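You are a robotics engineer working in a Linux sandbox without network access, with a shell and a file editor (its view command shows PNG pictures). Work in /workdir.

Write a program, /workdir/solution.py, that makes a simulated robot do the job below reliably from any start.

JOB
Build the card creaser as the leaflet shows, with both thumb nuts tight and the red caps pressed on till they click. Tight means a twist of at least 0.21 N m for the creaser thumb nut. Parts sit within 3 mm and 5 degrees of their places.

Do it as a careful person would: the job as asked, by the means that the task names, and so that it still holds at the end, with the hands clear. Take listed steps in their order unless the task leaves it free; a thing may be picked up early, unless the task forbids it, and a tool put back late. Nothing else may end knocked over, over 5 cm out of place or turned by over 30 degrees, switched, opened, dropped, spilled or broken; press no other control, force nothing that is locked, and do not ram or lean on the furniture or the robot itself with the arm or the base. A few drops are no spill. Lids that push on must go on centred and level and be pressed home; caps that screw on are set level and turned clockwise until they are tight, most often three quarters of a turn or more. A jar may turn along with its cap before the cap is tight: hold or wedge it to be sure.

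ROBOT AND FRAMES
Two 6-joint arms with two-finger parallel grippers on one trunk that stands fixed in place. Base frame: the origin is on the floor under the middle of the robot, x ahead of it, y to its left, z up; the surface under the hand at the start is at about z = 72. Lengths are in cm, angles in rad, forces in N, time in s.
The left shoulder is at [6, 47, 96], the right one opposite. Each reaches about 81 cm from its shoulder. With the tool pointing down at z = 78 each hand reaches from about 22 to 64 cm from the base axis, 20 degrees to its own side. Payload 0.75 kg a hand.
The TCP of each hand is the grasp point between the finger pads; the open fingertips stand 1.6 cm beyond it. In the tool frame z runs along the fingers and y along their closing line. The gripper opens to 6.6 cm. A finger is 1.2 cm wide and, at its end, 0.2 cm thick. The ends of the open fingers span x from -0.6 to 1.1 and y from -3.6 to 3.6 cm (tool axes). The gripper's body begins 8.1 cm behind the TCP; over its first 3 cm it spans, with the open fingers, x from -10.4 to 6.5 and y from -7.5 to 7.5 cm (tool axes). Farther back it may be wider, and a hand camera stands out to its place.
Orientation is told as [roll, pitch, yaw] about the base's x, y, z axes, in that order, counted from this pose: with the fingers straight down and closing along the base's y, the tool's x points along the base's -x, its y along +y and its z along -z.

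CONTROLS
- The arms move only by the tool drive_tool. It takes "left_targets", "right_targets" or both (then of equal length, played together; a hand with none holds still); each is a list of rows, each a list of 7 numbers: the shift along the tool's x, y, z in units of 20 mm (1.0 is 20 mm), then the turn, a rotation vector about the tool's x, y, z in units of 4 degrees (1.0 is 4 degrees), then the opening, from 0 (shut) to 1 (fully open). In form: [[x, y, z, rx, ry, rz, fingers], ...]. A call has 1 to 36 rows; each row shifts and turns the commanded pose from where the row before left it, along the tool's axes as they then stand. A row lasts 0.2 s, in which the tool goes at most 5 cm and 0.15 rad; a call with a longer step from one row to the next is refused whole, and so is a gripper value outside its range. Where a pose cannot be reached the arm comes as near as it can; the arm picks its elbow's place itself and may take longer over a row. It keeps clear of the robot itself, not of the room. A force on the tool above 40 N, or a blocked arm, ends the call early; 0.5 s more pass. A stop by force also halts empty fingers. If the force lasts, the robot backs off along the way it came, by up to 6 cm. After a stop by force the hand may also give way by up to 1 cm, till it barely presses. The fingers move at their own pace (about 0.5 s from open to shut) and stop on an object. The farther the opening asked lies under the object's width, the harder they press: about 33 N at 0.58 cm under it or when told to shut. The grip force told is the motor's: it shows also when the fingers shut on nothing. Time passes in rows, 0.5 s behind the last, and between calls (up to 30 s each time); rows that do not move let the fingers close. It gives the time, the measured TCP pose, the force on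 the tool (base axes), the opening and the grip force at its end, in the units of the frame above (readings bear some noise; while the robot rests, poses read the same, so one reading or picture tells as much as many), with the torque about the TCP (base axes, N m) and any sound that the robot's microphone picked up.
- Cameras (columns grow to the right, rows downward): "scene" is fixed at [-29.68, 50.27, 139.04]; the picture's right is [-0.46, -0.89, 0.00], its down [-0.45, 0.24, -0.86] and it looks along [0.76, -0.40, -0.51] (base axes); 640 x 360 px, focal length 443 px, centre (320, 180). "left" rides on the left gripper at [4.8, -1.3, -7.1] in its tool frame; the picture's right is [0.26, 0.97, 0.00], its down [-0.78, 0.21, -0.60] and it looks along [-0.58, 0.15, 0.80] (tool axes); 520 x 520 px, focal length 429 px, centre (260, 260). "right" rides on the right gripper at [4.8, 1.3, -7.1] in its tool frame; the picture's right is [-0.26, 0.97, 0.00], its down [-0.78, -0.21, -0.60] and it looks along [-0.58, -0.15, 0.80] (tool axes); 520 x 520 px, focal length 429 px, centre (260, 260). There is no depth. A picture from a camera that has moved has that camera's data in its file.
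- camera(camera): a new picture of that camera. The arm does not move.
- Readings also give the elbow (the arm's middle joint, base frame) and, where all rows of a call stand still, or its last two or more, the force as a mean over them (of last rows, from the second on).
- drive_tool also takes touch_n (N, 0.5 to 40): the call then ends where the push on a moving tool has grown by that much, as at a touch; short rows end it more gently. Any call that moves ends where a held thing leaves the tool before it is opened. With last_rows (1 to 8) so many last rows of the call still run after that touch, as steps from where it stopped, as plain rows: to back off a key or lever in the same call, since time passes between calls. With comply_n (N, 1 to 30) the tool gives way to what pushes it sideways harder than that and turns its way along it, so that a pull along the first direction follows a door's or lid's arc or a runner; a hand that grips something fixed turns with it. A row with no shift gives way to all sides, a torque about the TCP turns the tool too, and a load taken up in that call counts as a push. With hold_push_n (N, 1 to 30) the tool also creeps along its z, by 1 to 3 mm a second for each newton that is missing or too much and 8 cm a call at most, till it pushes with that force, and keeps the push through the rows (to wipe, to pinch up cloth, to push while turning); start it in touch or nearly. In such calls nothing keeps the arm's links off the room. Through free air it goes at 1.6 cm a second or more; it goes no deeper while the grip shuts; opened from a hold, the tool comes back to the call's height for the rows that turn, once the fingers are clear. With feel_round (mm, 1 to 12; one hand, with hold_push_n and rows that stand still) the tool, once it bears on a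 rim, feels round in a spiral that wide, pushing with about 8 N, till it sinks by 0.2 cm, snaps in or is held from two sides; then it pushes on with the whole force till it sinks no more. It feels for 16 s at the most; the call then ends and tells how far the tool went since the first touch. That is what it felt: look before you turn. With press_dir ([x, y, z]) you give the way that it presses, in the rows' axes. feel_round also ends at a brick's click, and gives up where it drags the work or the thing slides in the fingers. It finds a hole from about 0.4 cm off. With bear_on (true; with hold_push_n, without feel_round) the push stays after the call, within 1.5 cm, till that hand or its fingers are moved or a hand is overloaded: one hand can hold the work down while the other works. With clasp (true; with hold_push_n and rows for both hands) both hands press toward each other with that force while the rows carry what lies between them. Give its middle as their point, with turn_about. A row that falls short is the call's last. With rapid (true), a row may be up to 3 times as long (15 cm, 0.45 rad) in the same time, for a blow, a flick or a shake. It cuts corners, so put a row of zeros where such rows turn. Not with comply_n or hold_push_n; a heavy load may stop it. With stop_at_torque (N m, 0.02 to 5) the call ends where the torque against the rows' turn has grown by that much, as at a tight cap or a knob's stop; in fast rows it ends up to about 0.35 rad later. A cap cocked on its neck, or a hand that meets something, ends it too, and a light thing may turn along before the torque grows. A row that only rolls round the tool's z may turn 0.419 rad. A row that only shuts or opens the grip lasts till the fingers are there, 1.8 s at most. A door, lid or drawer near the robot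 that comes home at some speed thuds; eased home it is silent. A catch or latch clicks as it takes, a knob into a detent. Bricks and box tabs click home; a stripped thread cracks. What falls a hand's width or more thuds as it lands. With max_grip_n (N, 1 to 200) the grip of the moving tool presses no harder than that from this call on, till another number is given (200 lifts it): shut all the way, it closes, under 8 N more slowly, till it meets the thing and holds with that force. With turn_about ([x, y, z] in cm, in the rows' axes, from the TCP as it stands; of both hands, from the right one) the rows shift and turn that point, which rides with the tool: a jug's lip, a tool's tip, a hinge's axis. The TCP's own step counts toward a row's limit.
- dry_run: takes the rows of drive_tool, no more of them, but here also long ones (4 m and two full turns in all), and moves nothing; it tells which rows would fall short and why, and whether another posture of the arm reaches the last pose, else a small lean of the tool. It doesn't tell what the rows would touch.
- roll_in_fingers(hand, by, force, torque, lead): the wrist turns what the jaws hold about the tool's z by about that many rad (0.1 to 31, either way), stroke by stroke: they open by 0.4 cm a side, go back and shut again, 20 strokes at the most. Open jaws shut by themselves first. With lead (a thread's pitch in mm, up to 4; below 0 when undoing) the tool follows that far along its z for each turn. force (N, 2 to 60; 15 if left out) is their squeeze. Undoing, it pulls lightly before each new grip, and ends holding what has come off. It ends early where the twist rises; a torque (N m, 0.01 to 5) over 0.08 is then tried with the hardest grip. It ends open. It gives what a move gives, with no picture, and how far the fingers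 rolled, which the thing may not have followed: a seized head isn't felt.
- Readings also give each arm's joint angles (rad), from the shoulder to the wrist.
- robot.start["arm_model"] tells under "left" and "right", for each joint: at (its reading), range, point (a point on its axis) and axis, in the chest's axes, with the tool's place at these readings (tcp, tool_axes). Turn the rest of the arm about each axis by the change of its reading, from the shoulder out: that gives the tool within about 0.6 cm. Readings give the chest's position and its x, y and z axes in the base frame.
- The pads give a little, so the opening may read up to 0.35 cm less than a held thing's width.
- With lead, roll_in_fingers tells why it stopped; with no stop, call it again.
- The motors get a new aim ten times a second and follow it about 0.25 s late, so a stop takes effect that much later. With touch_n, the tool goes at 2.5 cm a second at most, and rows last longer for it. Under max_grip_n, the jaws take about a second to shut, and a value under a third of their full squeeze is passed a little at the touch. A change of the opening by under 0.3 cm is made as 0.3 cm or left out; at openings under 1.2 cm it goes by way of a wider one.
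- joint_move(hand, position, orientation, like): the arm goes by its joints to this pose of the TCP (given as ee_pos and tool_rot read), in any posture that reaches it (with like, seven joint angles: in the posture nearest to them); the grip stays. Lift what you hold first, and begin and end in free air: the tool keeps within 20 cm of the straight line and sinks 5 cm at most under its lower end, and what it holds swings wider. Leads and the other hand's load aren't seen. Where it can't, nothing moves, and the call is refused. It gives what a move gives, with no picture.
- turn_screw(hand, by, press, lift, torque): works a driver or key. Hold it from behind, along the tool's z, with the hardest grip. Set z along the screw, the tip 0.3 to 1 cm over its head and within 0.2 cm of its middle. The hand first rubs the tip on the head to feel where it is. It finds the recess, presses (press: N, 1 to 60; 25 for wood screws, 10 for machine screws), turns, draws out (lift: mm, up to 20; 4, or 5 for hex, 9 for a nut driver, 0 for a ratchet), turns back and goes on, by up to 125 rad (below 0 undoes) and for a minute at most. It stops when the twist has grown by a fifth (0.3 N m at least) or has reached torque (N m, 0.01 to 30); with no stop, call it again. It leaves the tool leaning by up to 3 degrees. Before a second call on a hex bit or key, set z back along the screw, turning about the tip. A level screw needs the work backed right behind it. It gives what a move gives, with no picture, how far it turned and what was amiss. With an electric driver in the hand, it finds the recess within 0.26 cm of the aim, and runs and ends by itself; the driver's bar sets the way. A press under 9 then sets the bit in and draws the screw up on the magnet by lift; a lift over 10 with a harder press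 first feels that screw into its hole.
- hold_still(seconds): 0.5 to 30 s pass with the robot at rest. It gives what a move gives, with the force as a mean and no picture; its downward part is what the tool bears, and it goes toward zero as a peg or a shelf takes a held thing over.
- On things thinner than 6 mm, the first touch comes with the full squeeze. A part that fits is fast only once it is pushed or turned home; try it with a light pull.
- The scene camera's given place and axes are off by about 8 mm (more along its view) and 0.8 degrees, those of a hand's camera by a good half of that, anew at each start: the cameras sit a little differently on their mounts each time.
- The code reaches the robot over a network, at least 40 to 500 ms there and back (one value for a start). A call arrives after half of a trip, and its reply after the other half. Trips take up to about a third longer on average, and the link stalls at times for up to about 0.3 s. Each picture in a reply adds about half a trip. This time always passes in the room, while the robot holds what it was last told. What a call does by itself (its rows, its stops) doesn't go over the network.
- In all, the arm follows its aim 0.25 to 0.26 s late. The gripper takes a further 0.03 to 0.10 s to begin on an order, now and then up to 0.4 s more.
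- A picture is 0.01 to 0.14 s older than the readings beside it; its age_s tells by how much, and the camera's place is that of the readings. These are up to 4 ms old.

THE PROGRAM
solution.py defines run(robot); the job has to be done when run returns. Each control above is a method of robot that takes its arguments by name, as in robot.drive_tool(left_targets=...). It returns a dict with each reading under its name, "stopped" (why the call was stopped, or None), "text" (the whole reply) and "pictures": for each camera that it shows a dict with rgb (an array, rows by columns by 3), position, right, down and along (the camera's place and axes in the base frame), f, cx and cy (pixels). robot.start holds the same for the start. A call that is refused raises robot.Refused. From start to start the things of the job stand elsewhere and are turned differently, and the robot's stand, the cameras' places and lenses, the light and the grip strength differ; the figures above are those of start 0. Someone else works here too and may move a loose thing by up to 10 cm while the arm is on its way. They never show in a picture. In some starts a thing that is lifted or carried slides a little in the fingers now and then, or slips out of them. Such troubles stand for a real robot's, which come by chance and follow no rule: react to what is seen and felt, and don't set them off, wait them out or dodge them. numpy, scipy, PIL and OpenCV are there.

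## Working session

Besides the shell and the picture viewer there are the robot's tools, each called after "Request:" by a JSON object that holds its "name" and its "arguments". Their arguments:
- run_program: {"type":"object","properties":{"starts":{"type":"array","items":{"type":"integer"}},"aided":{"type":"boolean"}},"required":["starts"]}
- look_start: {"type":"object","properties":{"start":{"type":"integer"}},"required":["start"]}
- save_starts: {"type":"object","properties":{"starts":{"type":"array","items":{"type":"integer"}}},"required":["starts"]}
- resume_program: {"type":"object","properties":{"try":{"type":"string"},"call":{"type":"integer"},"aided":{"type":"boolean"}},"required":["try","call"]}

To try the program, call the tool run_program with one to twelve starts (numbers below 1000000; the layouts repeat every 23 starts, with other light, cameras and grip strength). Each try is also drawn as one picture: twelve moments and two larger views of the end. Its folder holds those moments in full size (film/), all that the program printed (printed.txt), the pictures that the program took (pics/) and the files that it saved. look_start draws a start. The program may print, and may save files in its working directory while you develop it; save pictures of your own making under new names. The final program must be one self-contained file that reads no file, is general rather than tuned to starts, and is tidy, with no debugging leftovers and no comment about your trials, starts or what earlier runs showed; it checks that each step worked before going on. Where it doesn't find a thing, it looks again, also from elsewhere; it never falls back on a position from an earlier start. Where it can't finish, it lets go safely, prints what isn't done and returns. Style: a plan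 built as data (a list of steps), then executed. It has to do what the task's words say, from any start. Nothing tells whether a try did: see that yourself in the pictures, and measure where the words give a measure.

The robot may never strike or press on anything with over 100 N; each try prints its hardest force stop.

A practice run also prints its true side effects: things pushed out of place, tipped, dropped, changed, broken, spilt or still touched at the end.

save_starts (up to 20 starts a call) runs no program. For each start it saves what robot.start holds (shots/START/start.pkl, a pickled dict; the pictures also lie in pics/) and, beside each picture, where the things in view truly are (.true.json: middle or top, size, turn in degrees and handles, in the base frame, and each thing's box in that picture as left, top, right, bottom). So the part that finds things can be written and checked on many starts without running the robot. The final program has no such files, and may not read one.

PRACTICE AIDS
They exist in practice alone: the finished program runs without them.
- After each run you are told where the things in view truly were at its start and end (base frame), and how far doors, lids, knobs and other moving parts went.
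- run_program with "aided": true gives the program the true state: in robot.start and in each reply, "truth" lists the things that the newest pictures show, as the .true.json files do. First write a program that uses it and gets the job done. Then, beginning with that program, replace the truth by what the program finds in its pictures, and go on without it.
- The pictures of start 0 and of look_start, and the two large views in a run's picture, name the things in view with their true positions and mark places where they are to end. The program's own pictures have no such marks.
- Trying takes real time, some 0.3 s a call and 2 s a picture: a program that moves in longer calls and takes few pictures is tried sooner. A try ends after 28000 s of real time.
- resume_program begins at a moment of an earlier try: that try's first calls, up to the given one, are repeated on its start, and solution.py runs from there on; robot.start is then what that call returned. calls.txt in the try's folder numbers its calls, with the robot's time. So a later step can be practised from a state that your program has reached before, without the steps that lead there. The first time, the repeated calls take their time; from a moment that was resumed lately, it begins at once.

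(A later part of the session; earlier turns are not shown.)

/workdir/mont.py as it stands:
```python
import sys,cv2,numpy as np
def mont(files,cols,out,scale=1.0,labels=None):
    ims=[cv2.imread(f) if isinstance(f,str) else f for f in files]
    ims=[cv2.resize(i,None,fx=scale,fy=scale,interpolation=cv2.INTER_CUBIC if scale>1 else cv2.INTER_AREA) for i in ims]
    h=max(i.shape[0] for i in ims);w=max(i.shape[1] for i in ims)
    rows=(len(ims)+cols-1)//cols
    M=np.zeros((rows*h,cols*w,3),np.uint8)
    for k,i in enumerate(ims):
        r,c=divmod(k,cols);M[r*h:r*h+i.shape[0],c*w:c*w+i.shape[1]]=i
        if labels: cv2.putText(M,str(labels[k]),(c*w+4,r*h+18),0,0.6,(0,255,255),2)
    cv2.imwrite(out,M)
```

View /workdir/v/m0.png

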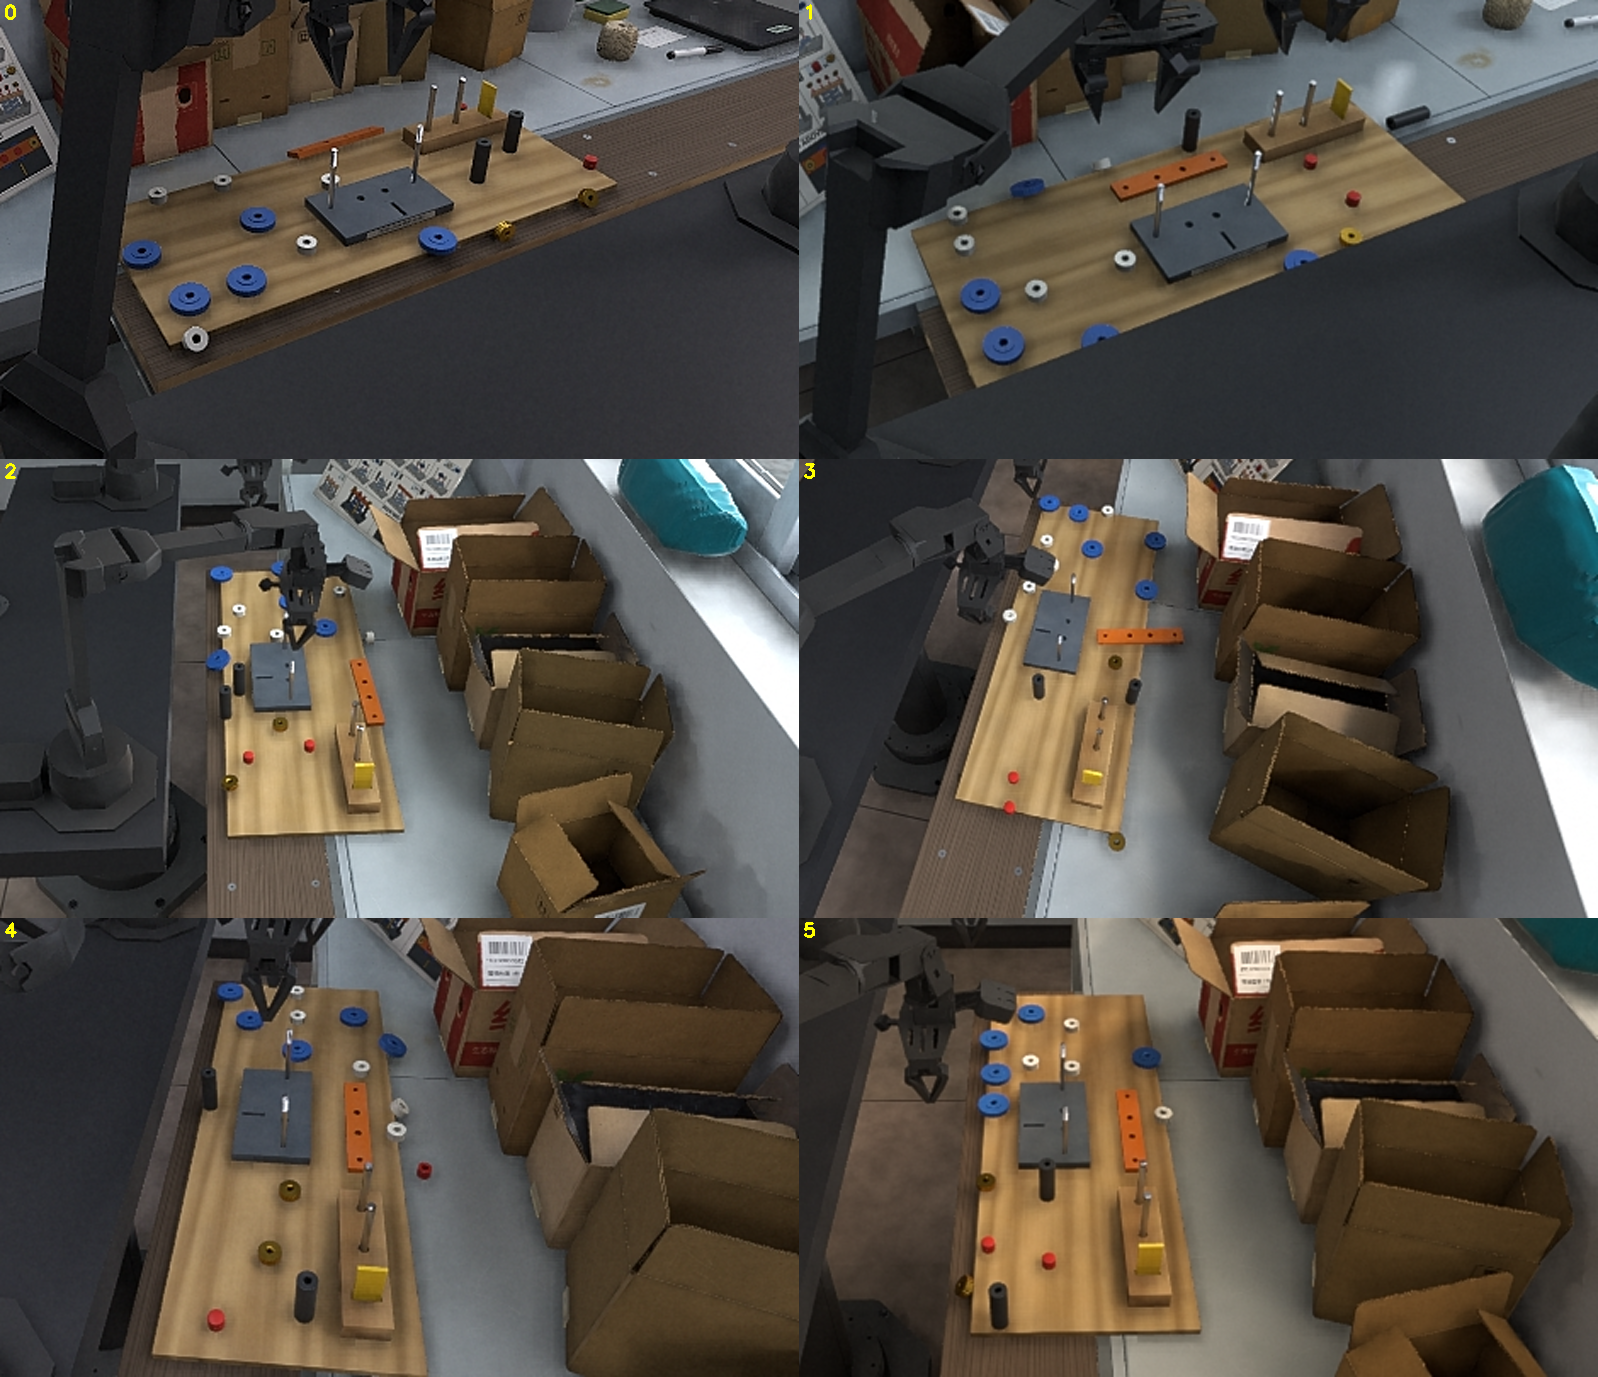

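View /workdir/v/m1.png

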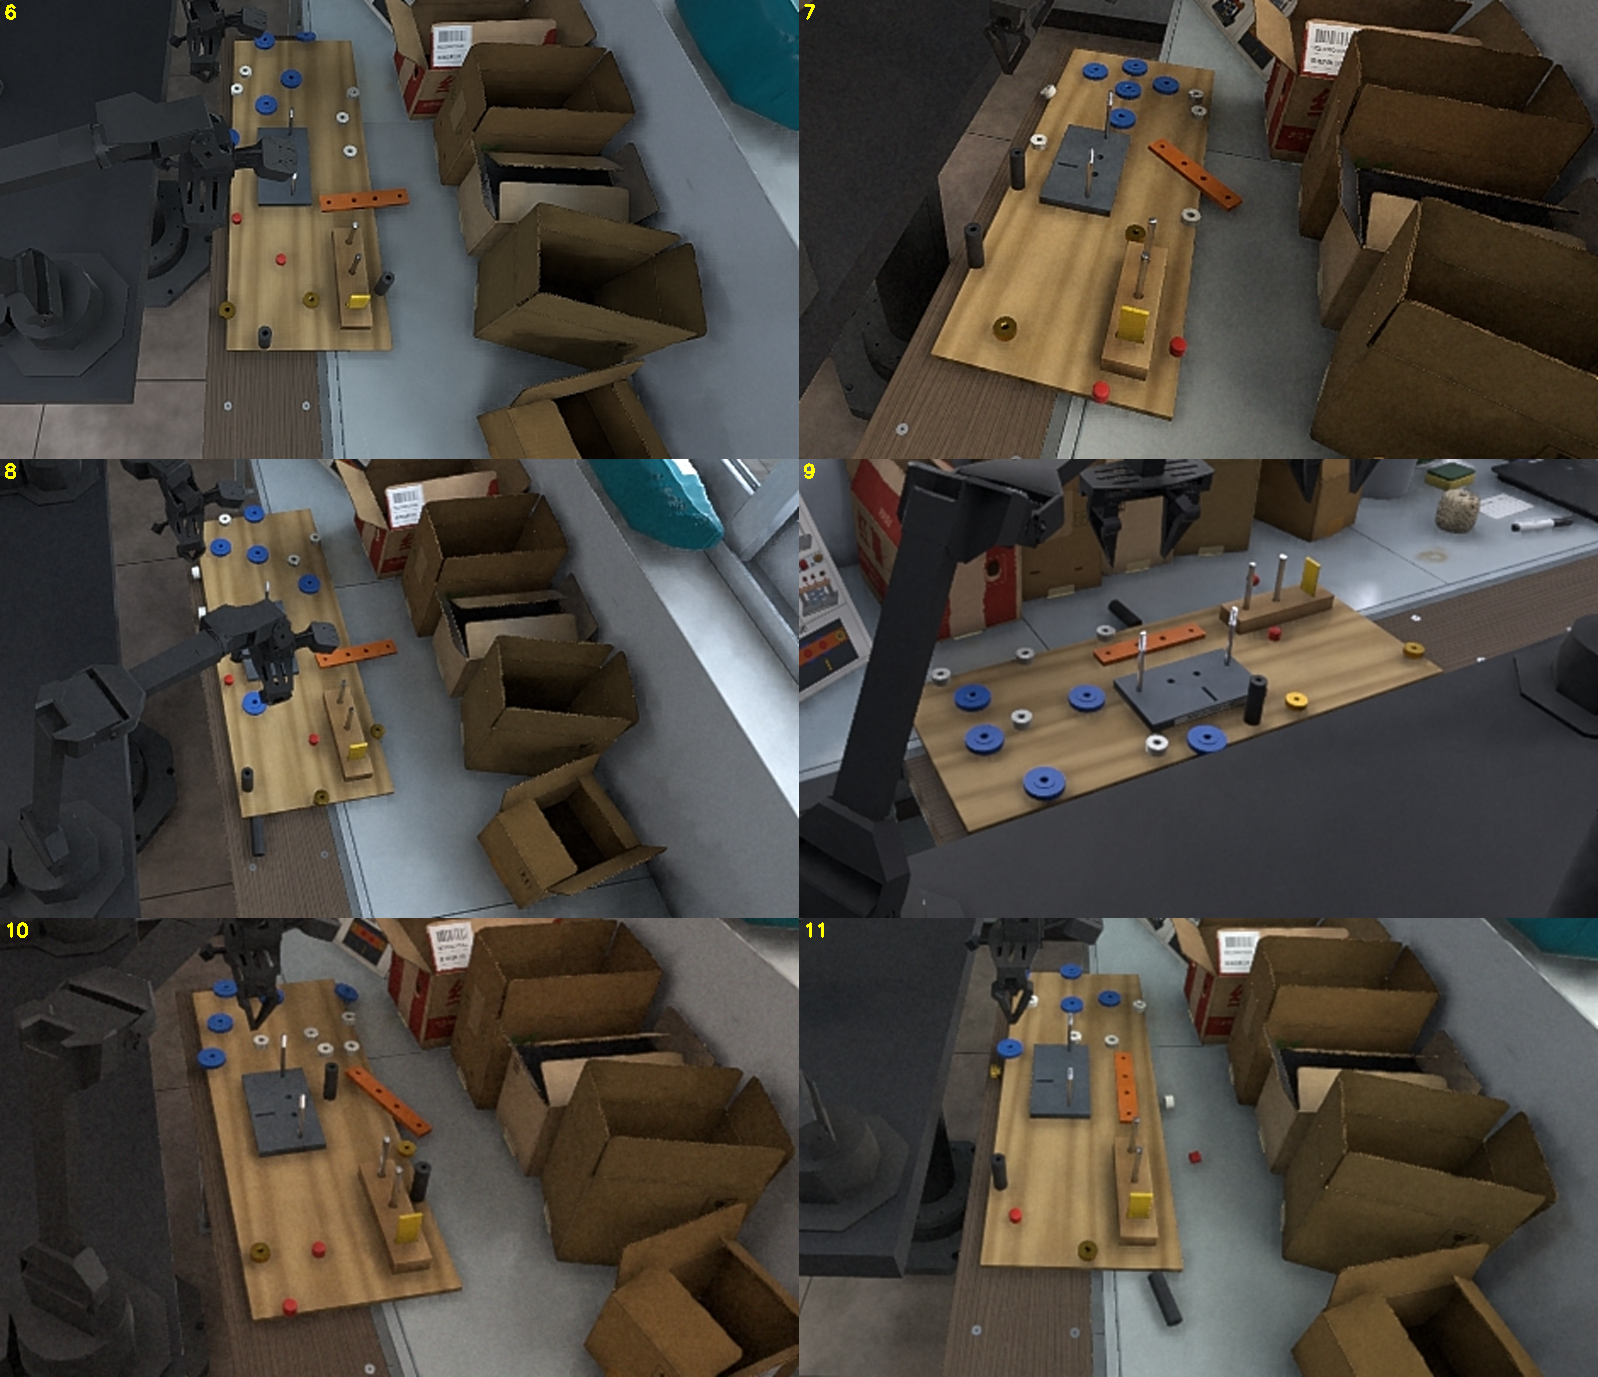

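View /workdir/v/m2.png

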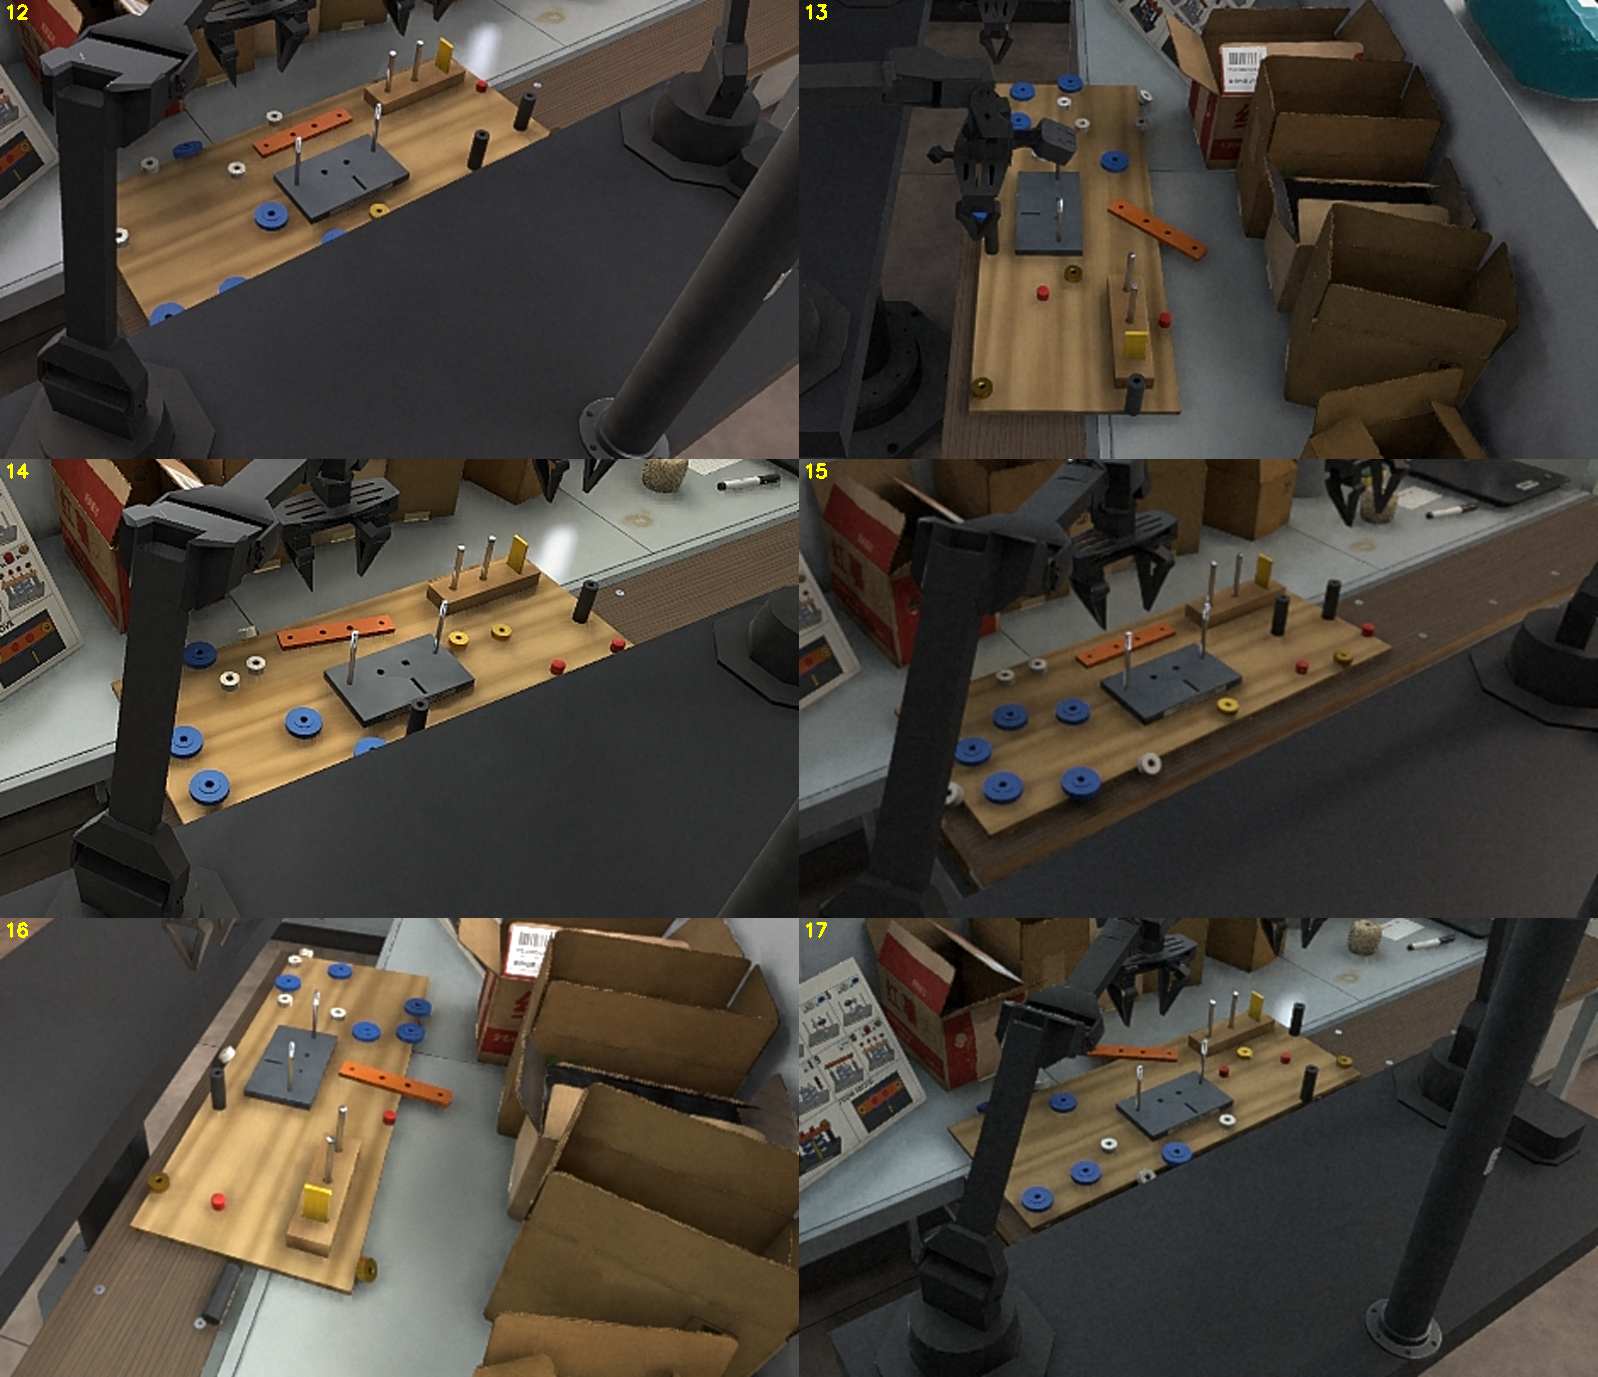

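View /workdir/v/m3.png

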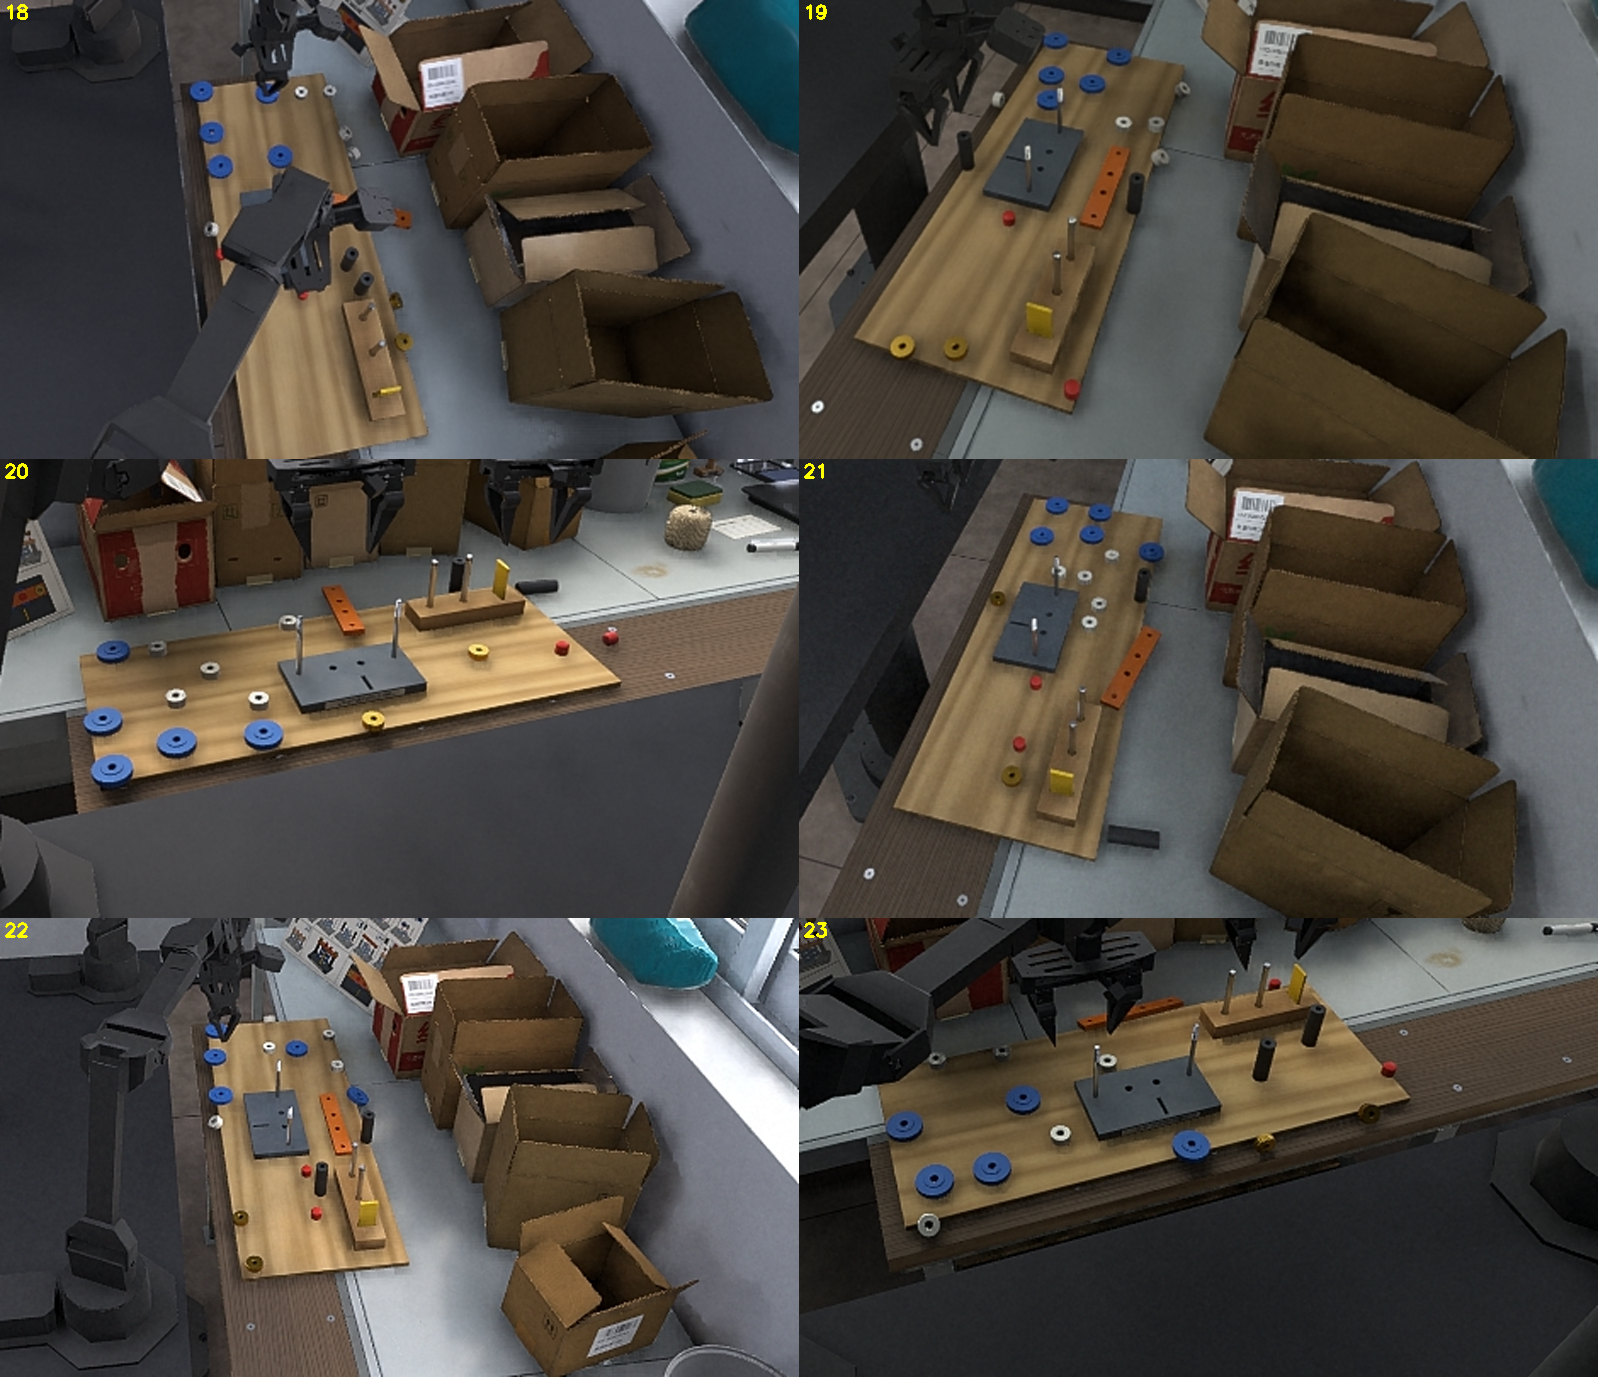

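```bash
cd /workdir
cat > solution.py <<'E'
import numpy as np, json, time, pickle
from scipy.spatial.transform import Rotation as Rot
R0=np.diag([-1.,1,-1])
def rot(rpy): return Rot.from_euler('xyz',rpy).as_matrix()@R0
class A:
    def __init__(s,robot): s.r=robot; s.last=robot.start
    def pose(s,h): return np.array(s.last[h+'_ee_pos']),rot(s.last[h+'_tool_rot'])
    def go(s,h,p,R,g=1,**k):
        p0,Ra=s.pose(h); p=np.array(p,float)
        rv=Rot.from_matrix(Ra.T@R).as_rotvec()
        n=int(max(1,np.ceil(np.linalg.norm(p-p0)/3),np.ceil(np.linalg.norm(rv)/0.12)))
        rows=[];Rc=Ra
        for i in range(n):
            rows.append(list(Rc.T@(p-p0)/n/2)+list(rv/n/np.radians(4))+[g]); Rc=Rc@Rot.from_rotvec(rv/n).as_matrix()
        t=time.time()
        s.last=s.r.drive_tool(**{h+'_targets':rows},**k)
        q,Rq=s.pose(h)
        print('go',h,p,'err',np.round(q-p,2),np.round(np.degrees(Rot.from_matrix(Rq@R.T).as_rotvec()),2),s.last[h+'_contact_force'],s.last['stopped'],s.last['clock'],list(s.last['pictures']),round(time.time()-t,2))
def run(robot):
    a=A(robot)
    print(robot.start.keys()); print(robot.start.get('truth'))
    print([m for m in dir(robot) if not m.startswith('_')])
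    a.go('left',[40,25,105],rot([0,-0.3,0.5]))
    print(a.last['text']); print(a.last.keys())
    r=robot.camera(camera='left'); print(r['text']); print(r.keys())
    a.go('left',[45,35,100],rot([0,-0.3,0.6]))
    r=robot.camera(camera='left')
    a.go('right',[38,-8,95],rot([0,0,0]))
    r=robot.camera(camera='right'); print(r.get('truth'))
    for i in range(3): a.go('right',*a.pose('right'))
    a.go('right',[38,-8,90],rot([0,0.3,0]))
    r=robot.camera(camera='right')
    print(robot.dry_run(right_targets=[[0,0,1,0,0,0,1],[-30,0,1,0,0,0,1]]))
E
```

```text
(no output)
```

Request:
{"name": "run_program", "arguments": {"starts": [0], "aided": true}}

```text
start 0: the program ran to its end; ended at 10 s after 12 calls; force stops 0; side effects: none; picture: runs/004_start0/film.png
truly, at the start (base frame, cm): steel axle middle [56.0, -26.5, 79.0], turned -90.0 degrees; steel axle middle [56.0, -32.5, 79.0], turned -90.0 degrees; creasing wheel middle [38.0, 25.0, 73.9], turned -90.0 degrees; spacer ring middle [31.7, 27.0, 73.4], turned -179.0 degrees; creasing wheel middle [49.0, 9.6, 73.9], turned 179.0 degrees; spacer ring middle [52.6, -5.0, 73.9], turned 104.0 degrees; creasing wheel middle [33.2, -10.4, 73.9], turned 108.0 degrees; spacer ring middle [59.9, 10.1, 73.9], turned 115.0 degrees; creasing wheel middle [49.1, 27.3, 73.9], turned -161.0 degrees; spacer ring middle [40.6, 6.4, 73.9], turned -33.0 degrees; creasing wheel middle [37.8, 17.1, 73.9], turned -151.0 degrees; spacer ring middle [61.3, 20.3, 73.9], turned -137.0 degrees; post sleeve middle [43.3, -26.6, 76.8], turned -52.0 degrees; post sleeve middle [48.0, -37.8, 76.8], turned -103.0 degrees; bridge plate middle [63.3, -13.1, 73.4], turned -85.0 degrees; feed guide middle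 [56.0, -39.0, 77.8], turned -90.0 degrees
truly, at the end (base frame, cm): steel axle middle [56.0, -26.5, 79.0], turned -90.0 degrees; steel axle middle [56.0, -32.5, 79.0], turned -90.0 degrees; creasing wheel middle [38.0, 25.0, 73.9], turned -90.0 degrees; spacer ring middle [31.7, 27.0, 73.4], turned -179.0 degrees; creasing wheel middle [49.0, 9.6, 73.9], turned 179.0 degrees; spacer ring middle [52.6, -5.0, 73.9], turned 104.0 degrees; creasing wheel middle [33.2, -10.4, 73.9], turned 108.0 degrees; spacer ring middle [59.9, 10.1, 73.9], turned 115.0 degrees; creasing wheel middle [49.1, 27.3, 73.9], turned -161.0 degrees; spacer ring middle [40.6, 6.4, 73.9], turned -33.0 degrees; creasing wheel middle [37.8, 17.1, 73.9], turned -151.0 degrees; spacer ring middle [61.3, 20.3, 73.9], turned -137.0 degrees; post sleeve middle [43.3, -26.6, 76.8], turned -52.0 degrees; post sleeve middle [48.0, -37.8, 76.8], turned -103.0 degrees; bridge plate middle [63.3, -13.1, 73.4], turned -85.0 degrees; feed guide middle [56.0, -39.0, 77.8], turned -90.0 degrees
short: row 2 (row 2: joint 2 at its end (1 is at the shoulder); short by 51.5 cm and 0.0 rad; no clear posture reaches the last pose from here)', 'right hand would fall short': 'row 2 (row 2: joint 2 at its end (1 is at the shoulder); short by 51.5 cm and 0.0 rad; no clear posture reaches the last pose from here)', 'truth': [{'name': 'steel axle', 'centre': [56.0, -26.5, 79.0], 'size': [1.0, 1.0, 10.5], 'yaw': -90.0, 'tilt': 0, 'foot_top_z': [73.8, 84.3]}, {'name': 'steel axle', 'centre': [56.0, -32.5, 79.0], 'size': [1.0, 1.0, 10.5], 'yaw': -90.0, 'tilt': 0, 'foot_top_z': [73.8, 84.3]}, {'name': 'creasing wheel', 'centre': [38.0, 25.0, 73.9], 'size': [5.2, 5.2, 1.4], 'yaw': -90.0, 'tilt': 0, 'foot_top_z': [73.2, 74.6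]}, {'name': 'spacer ring', 'centre': [31.7, 27.0, 73.4], 'size': [2.8, 2.8, 1.4], 'yaw': -179.0, 'tilt': 41, 'foot_top_z': [72.0, 74.9]}, {'name': 'creasing wheel', 'centre': [49.0, 9.6, 73.9], 'size': [5.2, 5.2, 1.4], 'yaw': 179.0, 'tilt': 0, 'foot_top_z': [73.2, 74.6]}, {'name': 'spacer ring', 'centre': [52.6, -5.0, 73.9], 'size': [2.8, 2.8, 1.4], 'yaw': 104.0, 'tilt': 0, 'foot_top_z': [73.2, 74.6]}, {'name': 'creasing wheel', 'centre': [33.2, -10.4, 73.9], 'size': [5.2, 5.2, 1.4], 'yaw': 108.0, 'tilt': 0, 'foot_top_z': [73.2, 74.6]}, {'name': 'spacer ring', 'centre': [59.9, 10.1, 73.9], 'size': [2.8, 2.8, 1.4], 'yaw': 115.0, 'tilt': 0, 'foot_top_z': [73.2, 74.6]}, {'name': 'creasing wheel', 'centre': [49.1, 27.3, 73.9], 'size': [5.2, 5.2, 1.4], 'yaw': -161.0, 'tilt': 0, 'foot_top_z': [73.2, 74.6]}, {'name': 'spacer ring', 'centre': [40.6, 6.4, 73.9], 'size': [2.8, 2.8, 1.4], 'yaw': -33.0, 'tilt': 0, 'foot_top_z': [73.2, 74.6]}, {'name': 'creasing wheel', 'centre': [37.8, 17.1, 73.9], 'size': [5.2, 5.2, 1.4], 'yaw': -151.0, 'tilt': 0, 'foot_top_z': [73.2, 74.6]}, {'name': 'spacer ring', 'centre': [61.3, 20.3, 73.9], 'size': [2.8, 2.8, 1.4], 'yaw': -137.0, 'tilt': 0, 'foot_top_z': [73.2, 74.6]}, {'name': 'post sleeve', 'centre': [43.3, -26.6, 76.8], 'size': [2.4, 2.4, 7.1], 'yaw': -52.0, 'tilt': 0, 'foot_top_z': [73.2, 80.3]}, {'name': 'post sleeve', 'centre': [48.0, -37.8, 76.8], 'size': [2.4, 2.4, 7.1], 'yaw': -103.0, 'tilt': 0, 'foot_top_z': [73.2, 80.3]}, {'name': 'bridge plate', 'centre': [63.3, -13.1, 73.4], 'size': [18.4, 3.4, 1.0], 'yaw': -85.0, 'tilt': 22, 'foot_top_z': [72.0, 74.8]}, {'name': 'feed guide', 'centre': [56.0, -39.0, 77.8], 'size': [0.5, 3.2, 8.0], 'yaw': -90.0, 'tilt': 0, 'foot_top_z': [73.8, 81.8]}], 'pictures': {}}
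```

```bash
cd /workdir; ls -R runs/004_start0 | head -60; cut -c1-700 runs/004_start0/printed.txt; cat runs/004_start0/calls.txt | cut -c1-200
```

```text
runs/004_start0:
calls.txt
film
film.png
pics
printed.txt
solution.py

runs/004_start0/film:
00_0s.png
01_0s.png
02_0s.png
03_6s.png
04_6s.png
05_6s.png
06_6s.png
07_6s.png
08_6s.png
09_10s.png
10_10s.png
11_10s.png

runs/004_start0/pics:
000_left.json
000_left.png
000_right.json
000_right.png
000_scene.json
000_scene.png
002_left.json
002_left.png
004_left.json
004_left.png
007_right.json
007_right.png
012_right.json
012_right.png
dict_keys(['stopped', 'text', 'clock', 'left_ee_pos', 'left_tool_rot', 'left_contact_force', 'left_torque', 'left_finger_gap', 'left_finger_force', 'left_joint angles', 'left_elbow', 'right_ee_pos', 'right_tool_rot', 'right_contact_force', 'right_torque', 'right_finger_gap', 'right_finger_force', 'right_joint angles', 'right_elbow', 'chest position', 'chest axes', 'truth', 'pictures', 'arm_model'])
[{'name': 'steel axle', 'centre': [56.0, -26.5, 79.0], 'size': [1.0, 1.0, 10.5], 'yaw': -90.0, 'tilt': 0, 'foot_top_z': [73.8, 84.3]}, {'name': 'steel axle', 'centre': [56.0, -32.5, 79.0], 'size': [1.0, 1.0, 10.5], 'yaw': -90.0, 'tilt': 0, 'foot_top_z': [73.8, 84.3]}, {'name': 'creasing wheel', 'centre': [38.0, 25.0, 73.9], 'size': [5.2, 5.2, 1.4], 'yaw': -90.0, 'tilt': 0, 'foot_top_z': [73.2, 74.6]}, {'name': 'spacer ring', 'centre': [31.7, 27.0, 73.4], 'size': [2.8, 2.8, 1.4], 'yaw': -179.0, 'tilt': 41, 'foot_top_z': [72.0, 74.9]}, {'name': 'creasing wheel', 'centre': [49.0, 9.6, 73.9], 'size': [5.2, 5.2, 1.4], 'yaw': 179.0, 'tilt': 0, 'foot_top_z': [73.2, 74.6]}, {'name': 'spacer ring', '
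['Refused', 'start']
go left [ 40.  25. 105.] err [ 0.06 -0.05 -0.56] [ 0.06  1.27 -0.09] [5.0, -4.5, 1.5] None 1.9 [] 0.76
clock: 1.9
left_ee_pos: [40.06, 24.95, 104.44]
left_tool_rot: [0.012, -0.281, 0.495]
left_contact_force: [5.0, -4.5, 1.5]
left_torque: [0.05, 0.18, 0.04]
left_finger_gap: 6.59
left_finger_force: 0.1
left_joint angles: [0.705, 0.086, 0.0, 1.543, -0.269, 1.426, 1.229]
left_elbow: [12.49, 41.5, 125.43]
right_ee_pos: [44.19, -32.25, 104.37]
right_tool_rot: [0.0, 0.012, 0.004]
right_contact_force: [2.6, 1.2, 1.4]
right_torque: [-0.02, 0.1, -0.03]
right_finger_gap: 6.59
right_finger_force: 0.1
right_joint angles: [0.367, 0.178, 0.0, 1.398, 0.005, 1.578, 0.363]
right_elbow: [16.38, -43.0, 124.51]
left joints allow a turn about the tool's z of: [4.189, -1.745]
chest position: [-0.01, 0.0, 96.0]
chest axes: [[1.0, 0.0, 0.0], [0.0, 1.0, 0.0], [0.0, 0.0, 1.0]]
dict_keys(['stopped', 'text', 'clock', 'left_ee_pos', 'left_tool_rot', 'left_contact_force', 'left_torque', 'left_finger_gap', 'left_finger_force', 'left_joint angles', 'left_elbow', 'right_ee_pos', 'right_tool_rot', 'right_contact_force', 'right_torque', 'right_finger_gap', 'right_finger_force', 'right_joint angles', 'right_elbow', "left joints allow a turn about the tool's z of", 'chest position', 'chest axes', 'truth', 'pictures'])
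taken
dict_keys(['stopped', 'text', 'taken', 'truth', 'pictures'])
go left [ 45.  35. 100.] err [0.07 0.08 0.58] [-0.62 -0.64  0.36] [2.4, -1.8, 1.5] None 3.6 [] 0.57
go right [38. -8. 95.] err [-0.18 -0.12  0.1 ] [-0.17 -0.11  0.17] [-4.2, -5.0, -1.2] None 6.0 [] 0.88
[{'name': 'steel axle', 'centre': [56.0, -26.5, 79.0], 'size': [1.0, 1.0, 10.5], 'yaw': -90.0, 'tilt': 0, 'foot_top_z': [73.8, 84.3]}, {'name': 'steel axle', 'centre': [56.0, -32.5, 79.0], 'size': [1.0, 1.0, 10.5], 'yaw': -90.0, 'tilt': 0, 'foot_top_z': [73.8, 84.3]}, {'name': 'creasing wheel', 'centre': [38.0, 25.0, 73.9], 'size': [5.2, 5.2, 1.4], 'yaw': -90.0, 'tilt': 0, 'foot_top_z': [73.2, 74.6]}, {'name': 'spacer ring', 'centre': [31.7, 27.0, 73.4], 'size': [2.8, 2.8, 1.4], 'yaw': -179.0, 'tilt': 41, 'foot_top_z': [72.0, 74.9]}, {'name': 'creasing wheel', 'centre': [49.0, 9.6, 73.9], 'size': [5.2, 5.2, 1.4], 'yaw': 179.0, 'tilt': 0, 'foot_top_z': [73.2, 74.6]}, {'name': 'spacer ring', '
go right [37.82 -8.12 95.1 ] err [0.04 0.02 0.02] [ 0.   -0.11 -0.  ] [-4.0, -5.4, -1.1] None 6.9 [] 0.3
go right [37.86 -8.1  95.12] err [0.01 0.   0.  ] [0. 0. 0.] [-4.2, -5.2, -1.3] None 7.6 [] 0.29
go right [37.87 -8.1  95.12] err [0.   0.01 0.01] [0. 0. 0.] [-4.2, -4.2, -1.4] None 8.4 [] 0.28
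go right [38. -8. 90.] err [ 0.35 -0.17 -0.1 ] [-0.61 -0.45 -0.5 ] [-5.2, -5.5, -0.2] None 9.6 [] 0.45
{'stopped': None, 'text': 'right hand would fall short: row 2 (row 2: joint 2 at its end (1 is at the shoulder); short by 51.5 cm and 0.0 rad; no clear posture reaches the last pose from here)', 'right hand would fall short': 'row 2 (row 2: joint 2 at its end (1 is at the shoulder); short by 51.5 cm and 0.0 rad; no clear posture reaches the last pose from here)', 'truth': [{'name': 'steel axle', 'centre': [56.0, -26.5, 79.0], 'size': [1.0, 1.0, 10.5], 'yaw': -90.0, 'tilt': 0, 'foot_top_z': [73.8, 84.3]}, {'name': 'steel axle', 'centre': [56.0, -32.5, 79.0], 'size': [1.0, 1.0, 10.5], 'yaw': -90.0, 'tilt': 0, 'foot_top_z': [73.8, 84.3]}, {'name': 'creasing wheel', 'centre': [38.0, 25.0, 73.9],
1 1.9 s drive_tool
2 2.0 s camera
3 3.6 s drive_tool
4 3.6 s camera
5 6.0 s drive_tool
6 6.1 s camera
7 6.9 s drive_tool
8 7.6 s drive_tool
9 8.4 s drive_tool
10 9.6 s drive_tool
11 9.6 s camera
12 9.7 s dry_run
```

View /workdir/runs/004_start0/film.png

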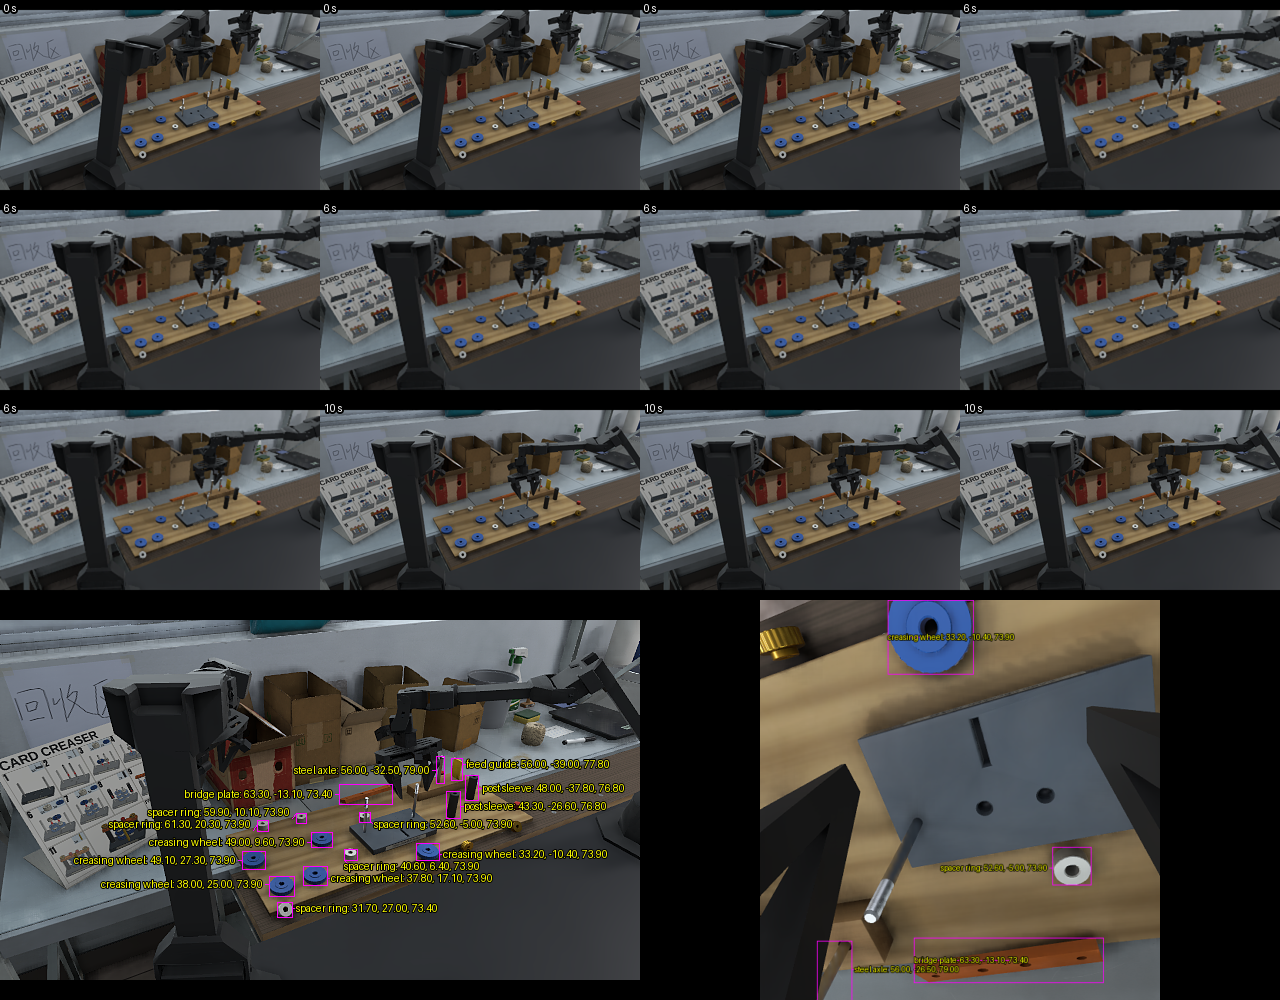

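```bash
cd /workdir; python3 -c "
from mont import *
import cv2
d='runs/004_start0/pics/'
ims=[cv2.rotate(cv2.imread(d+f),cv2.ROTATE_180) for f in ['002_left.png','004_left.png']]+[cv2.imread(d+f) for f in ['007_right.png','012_right.png']]
mont(ims,2,'v/a.png',1.5)"
```

```text
(no output)
```

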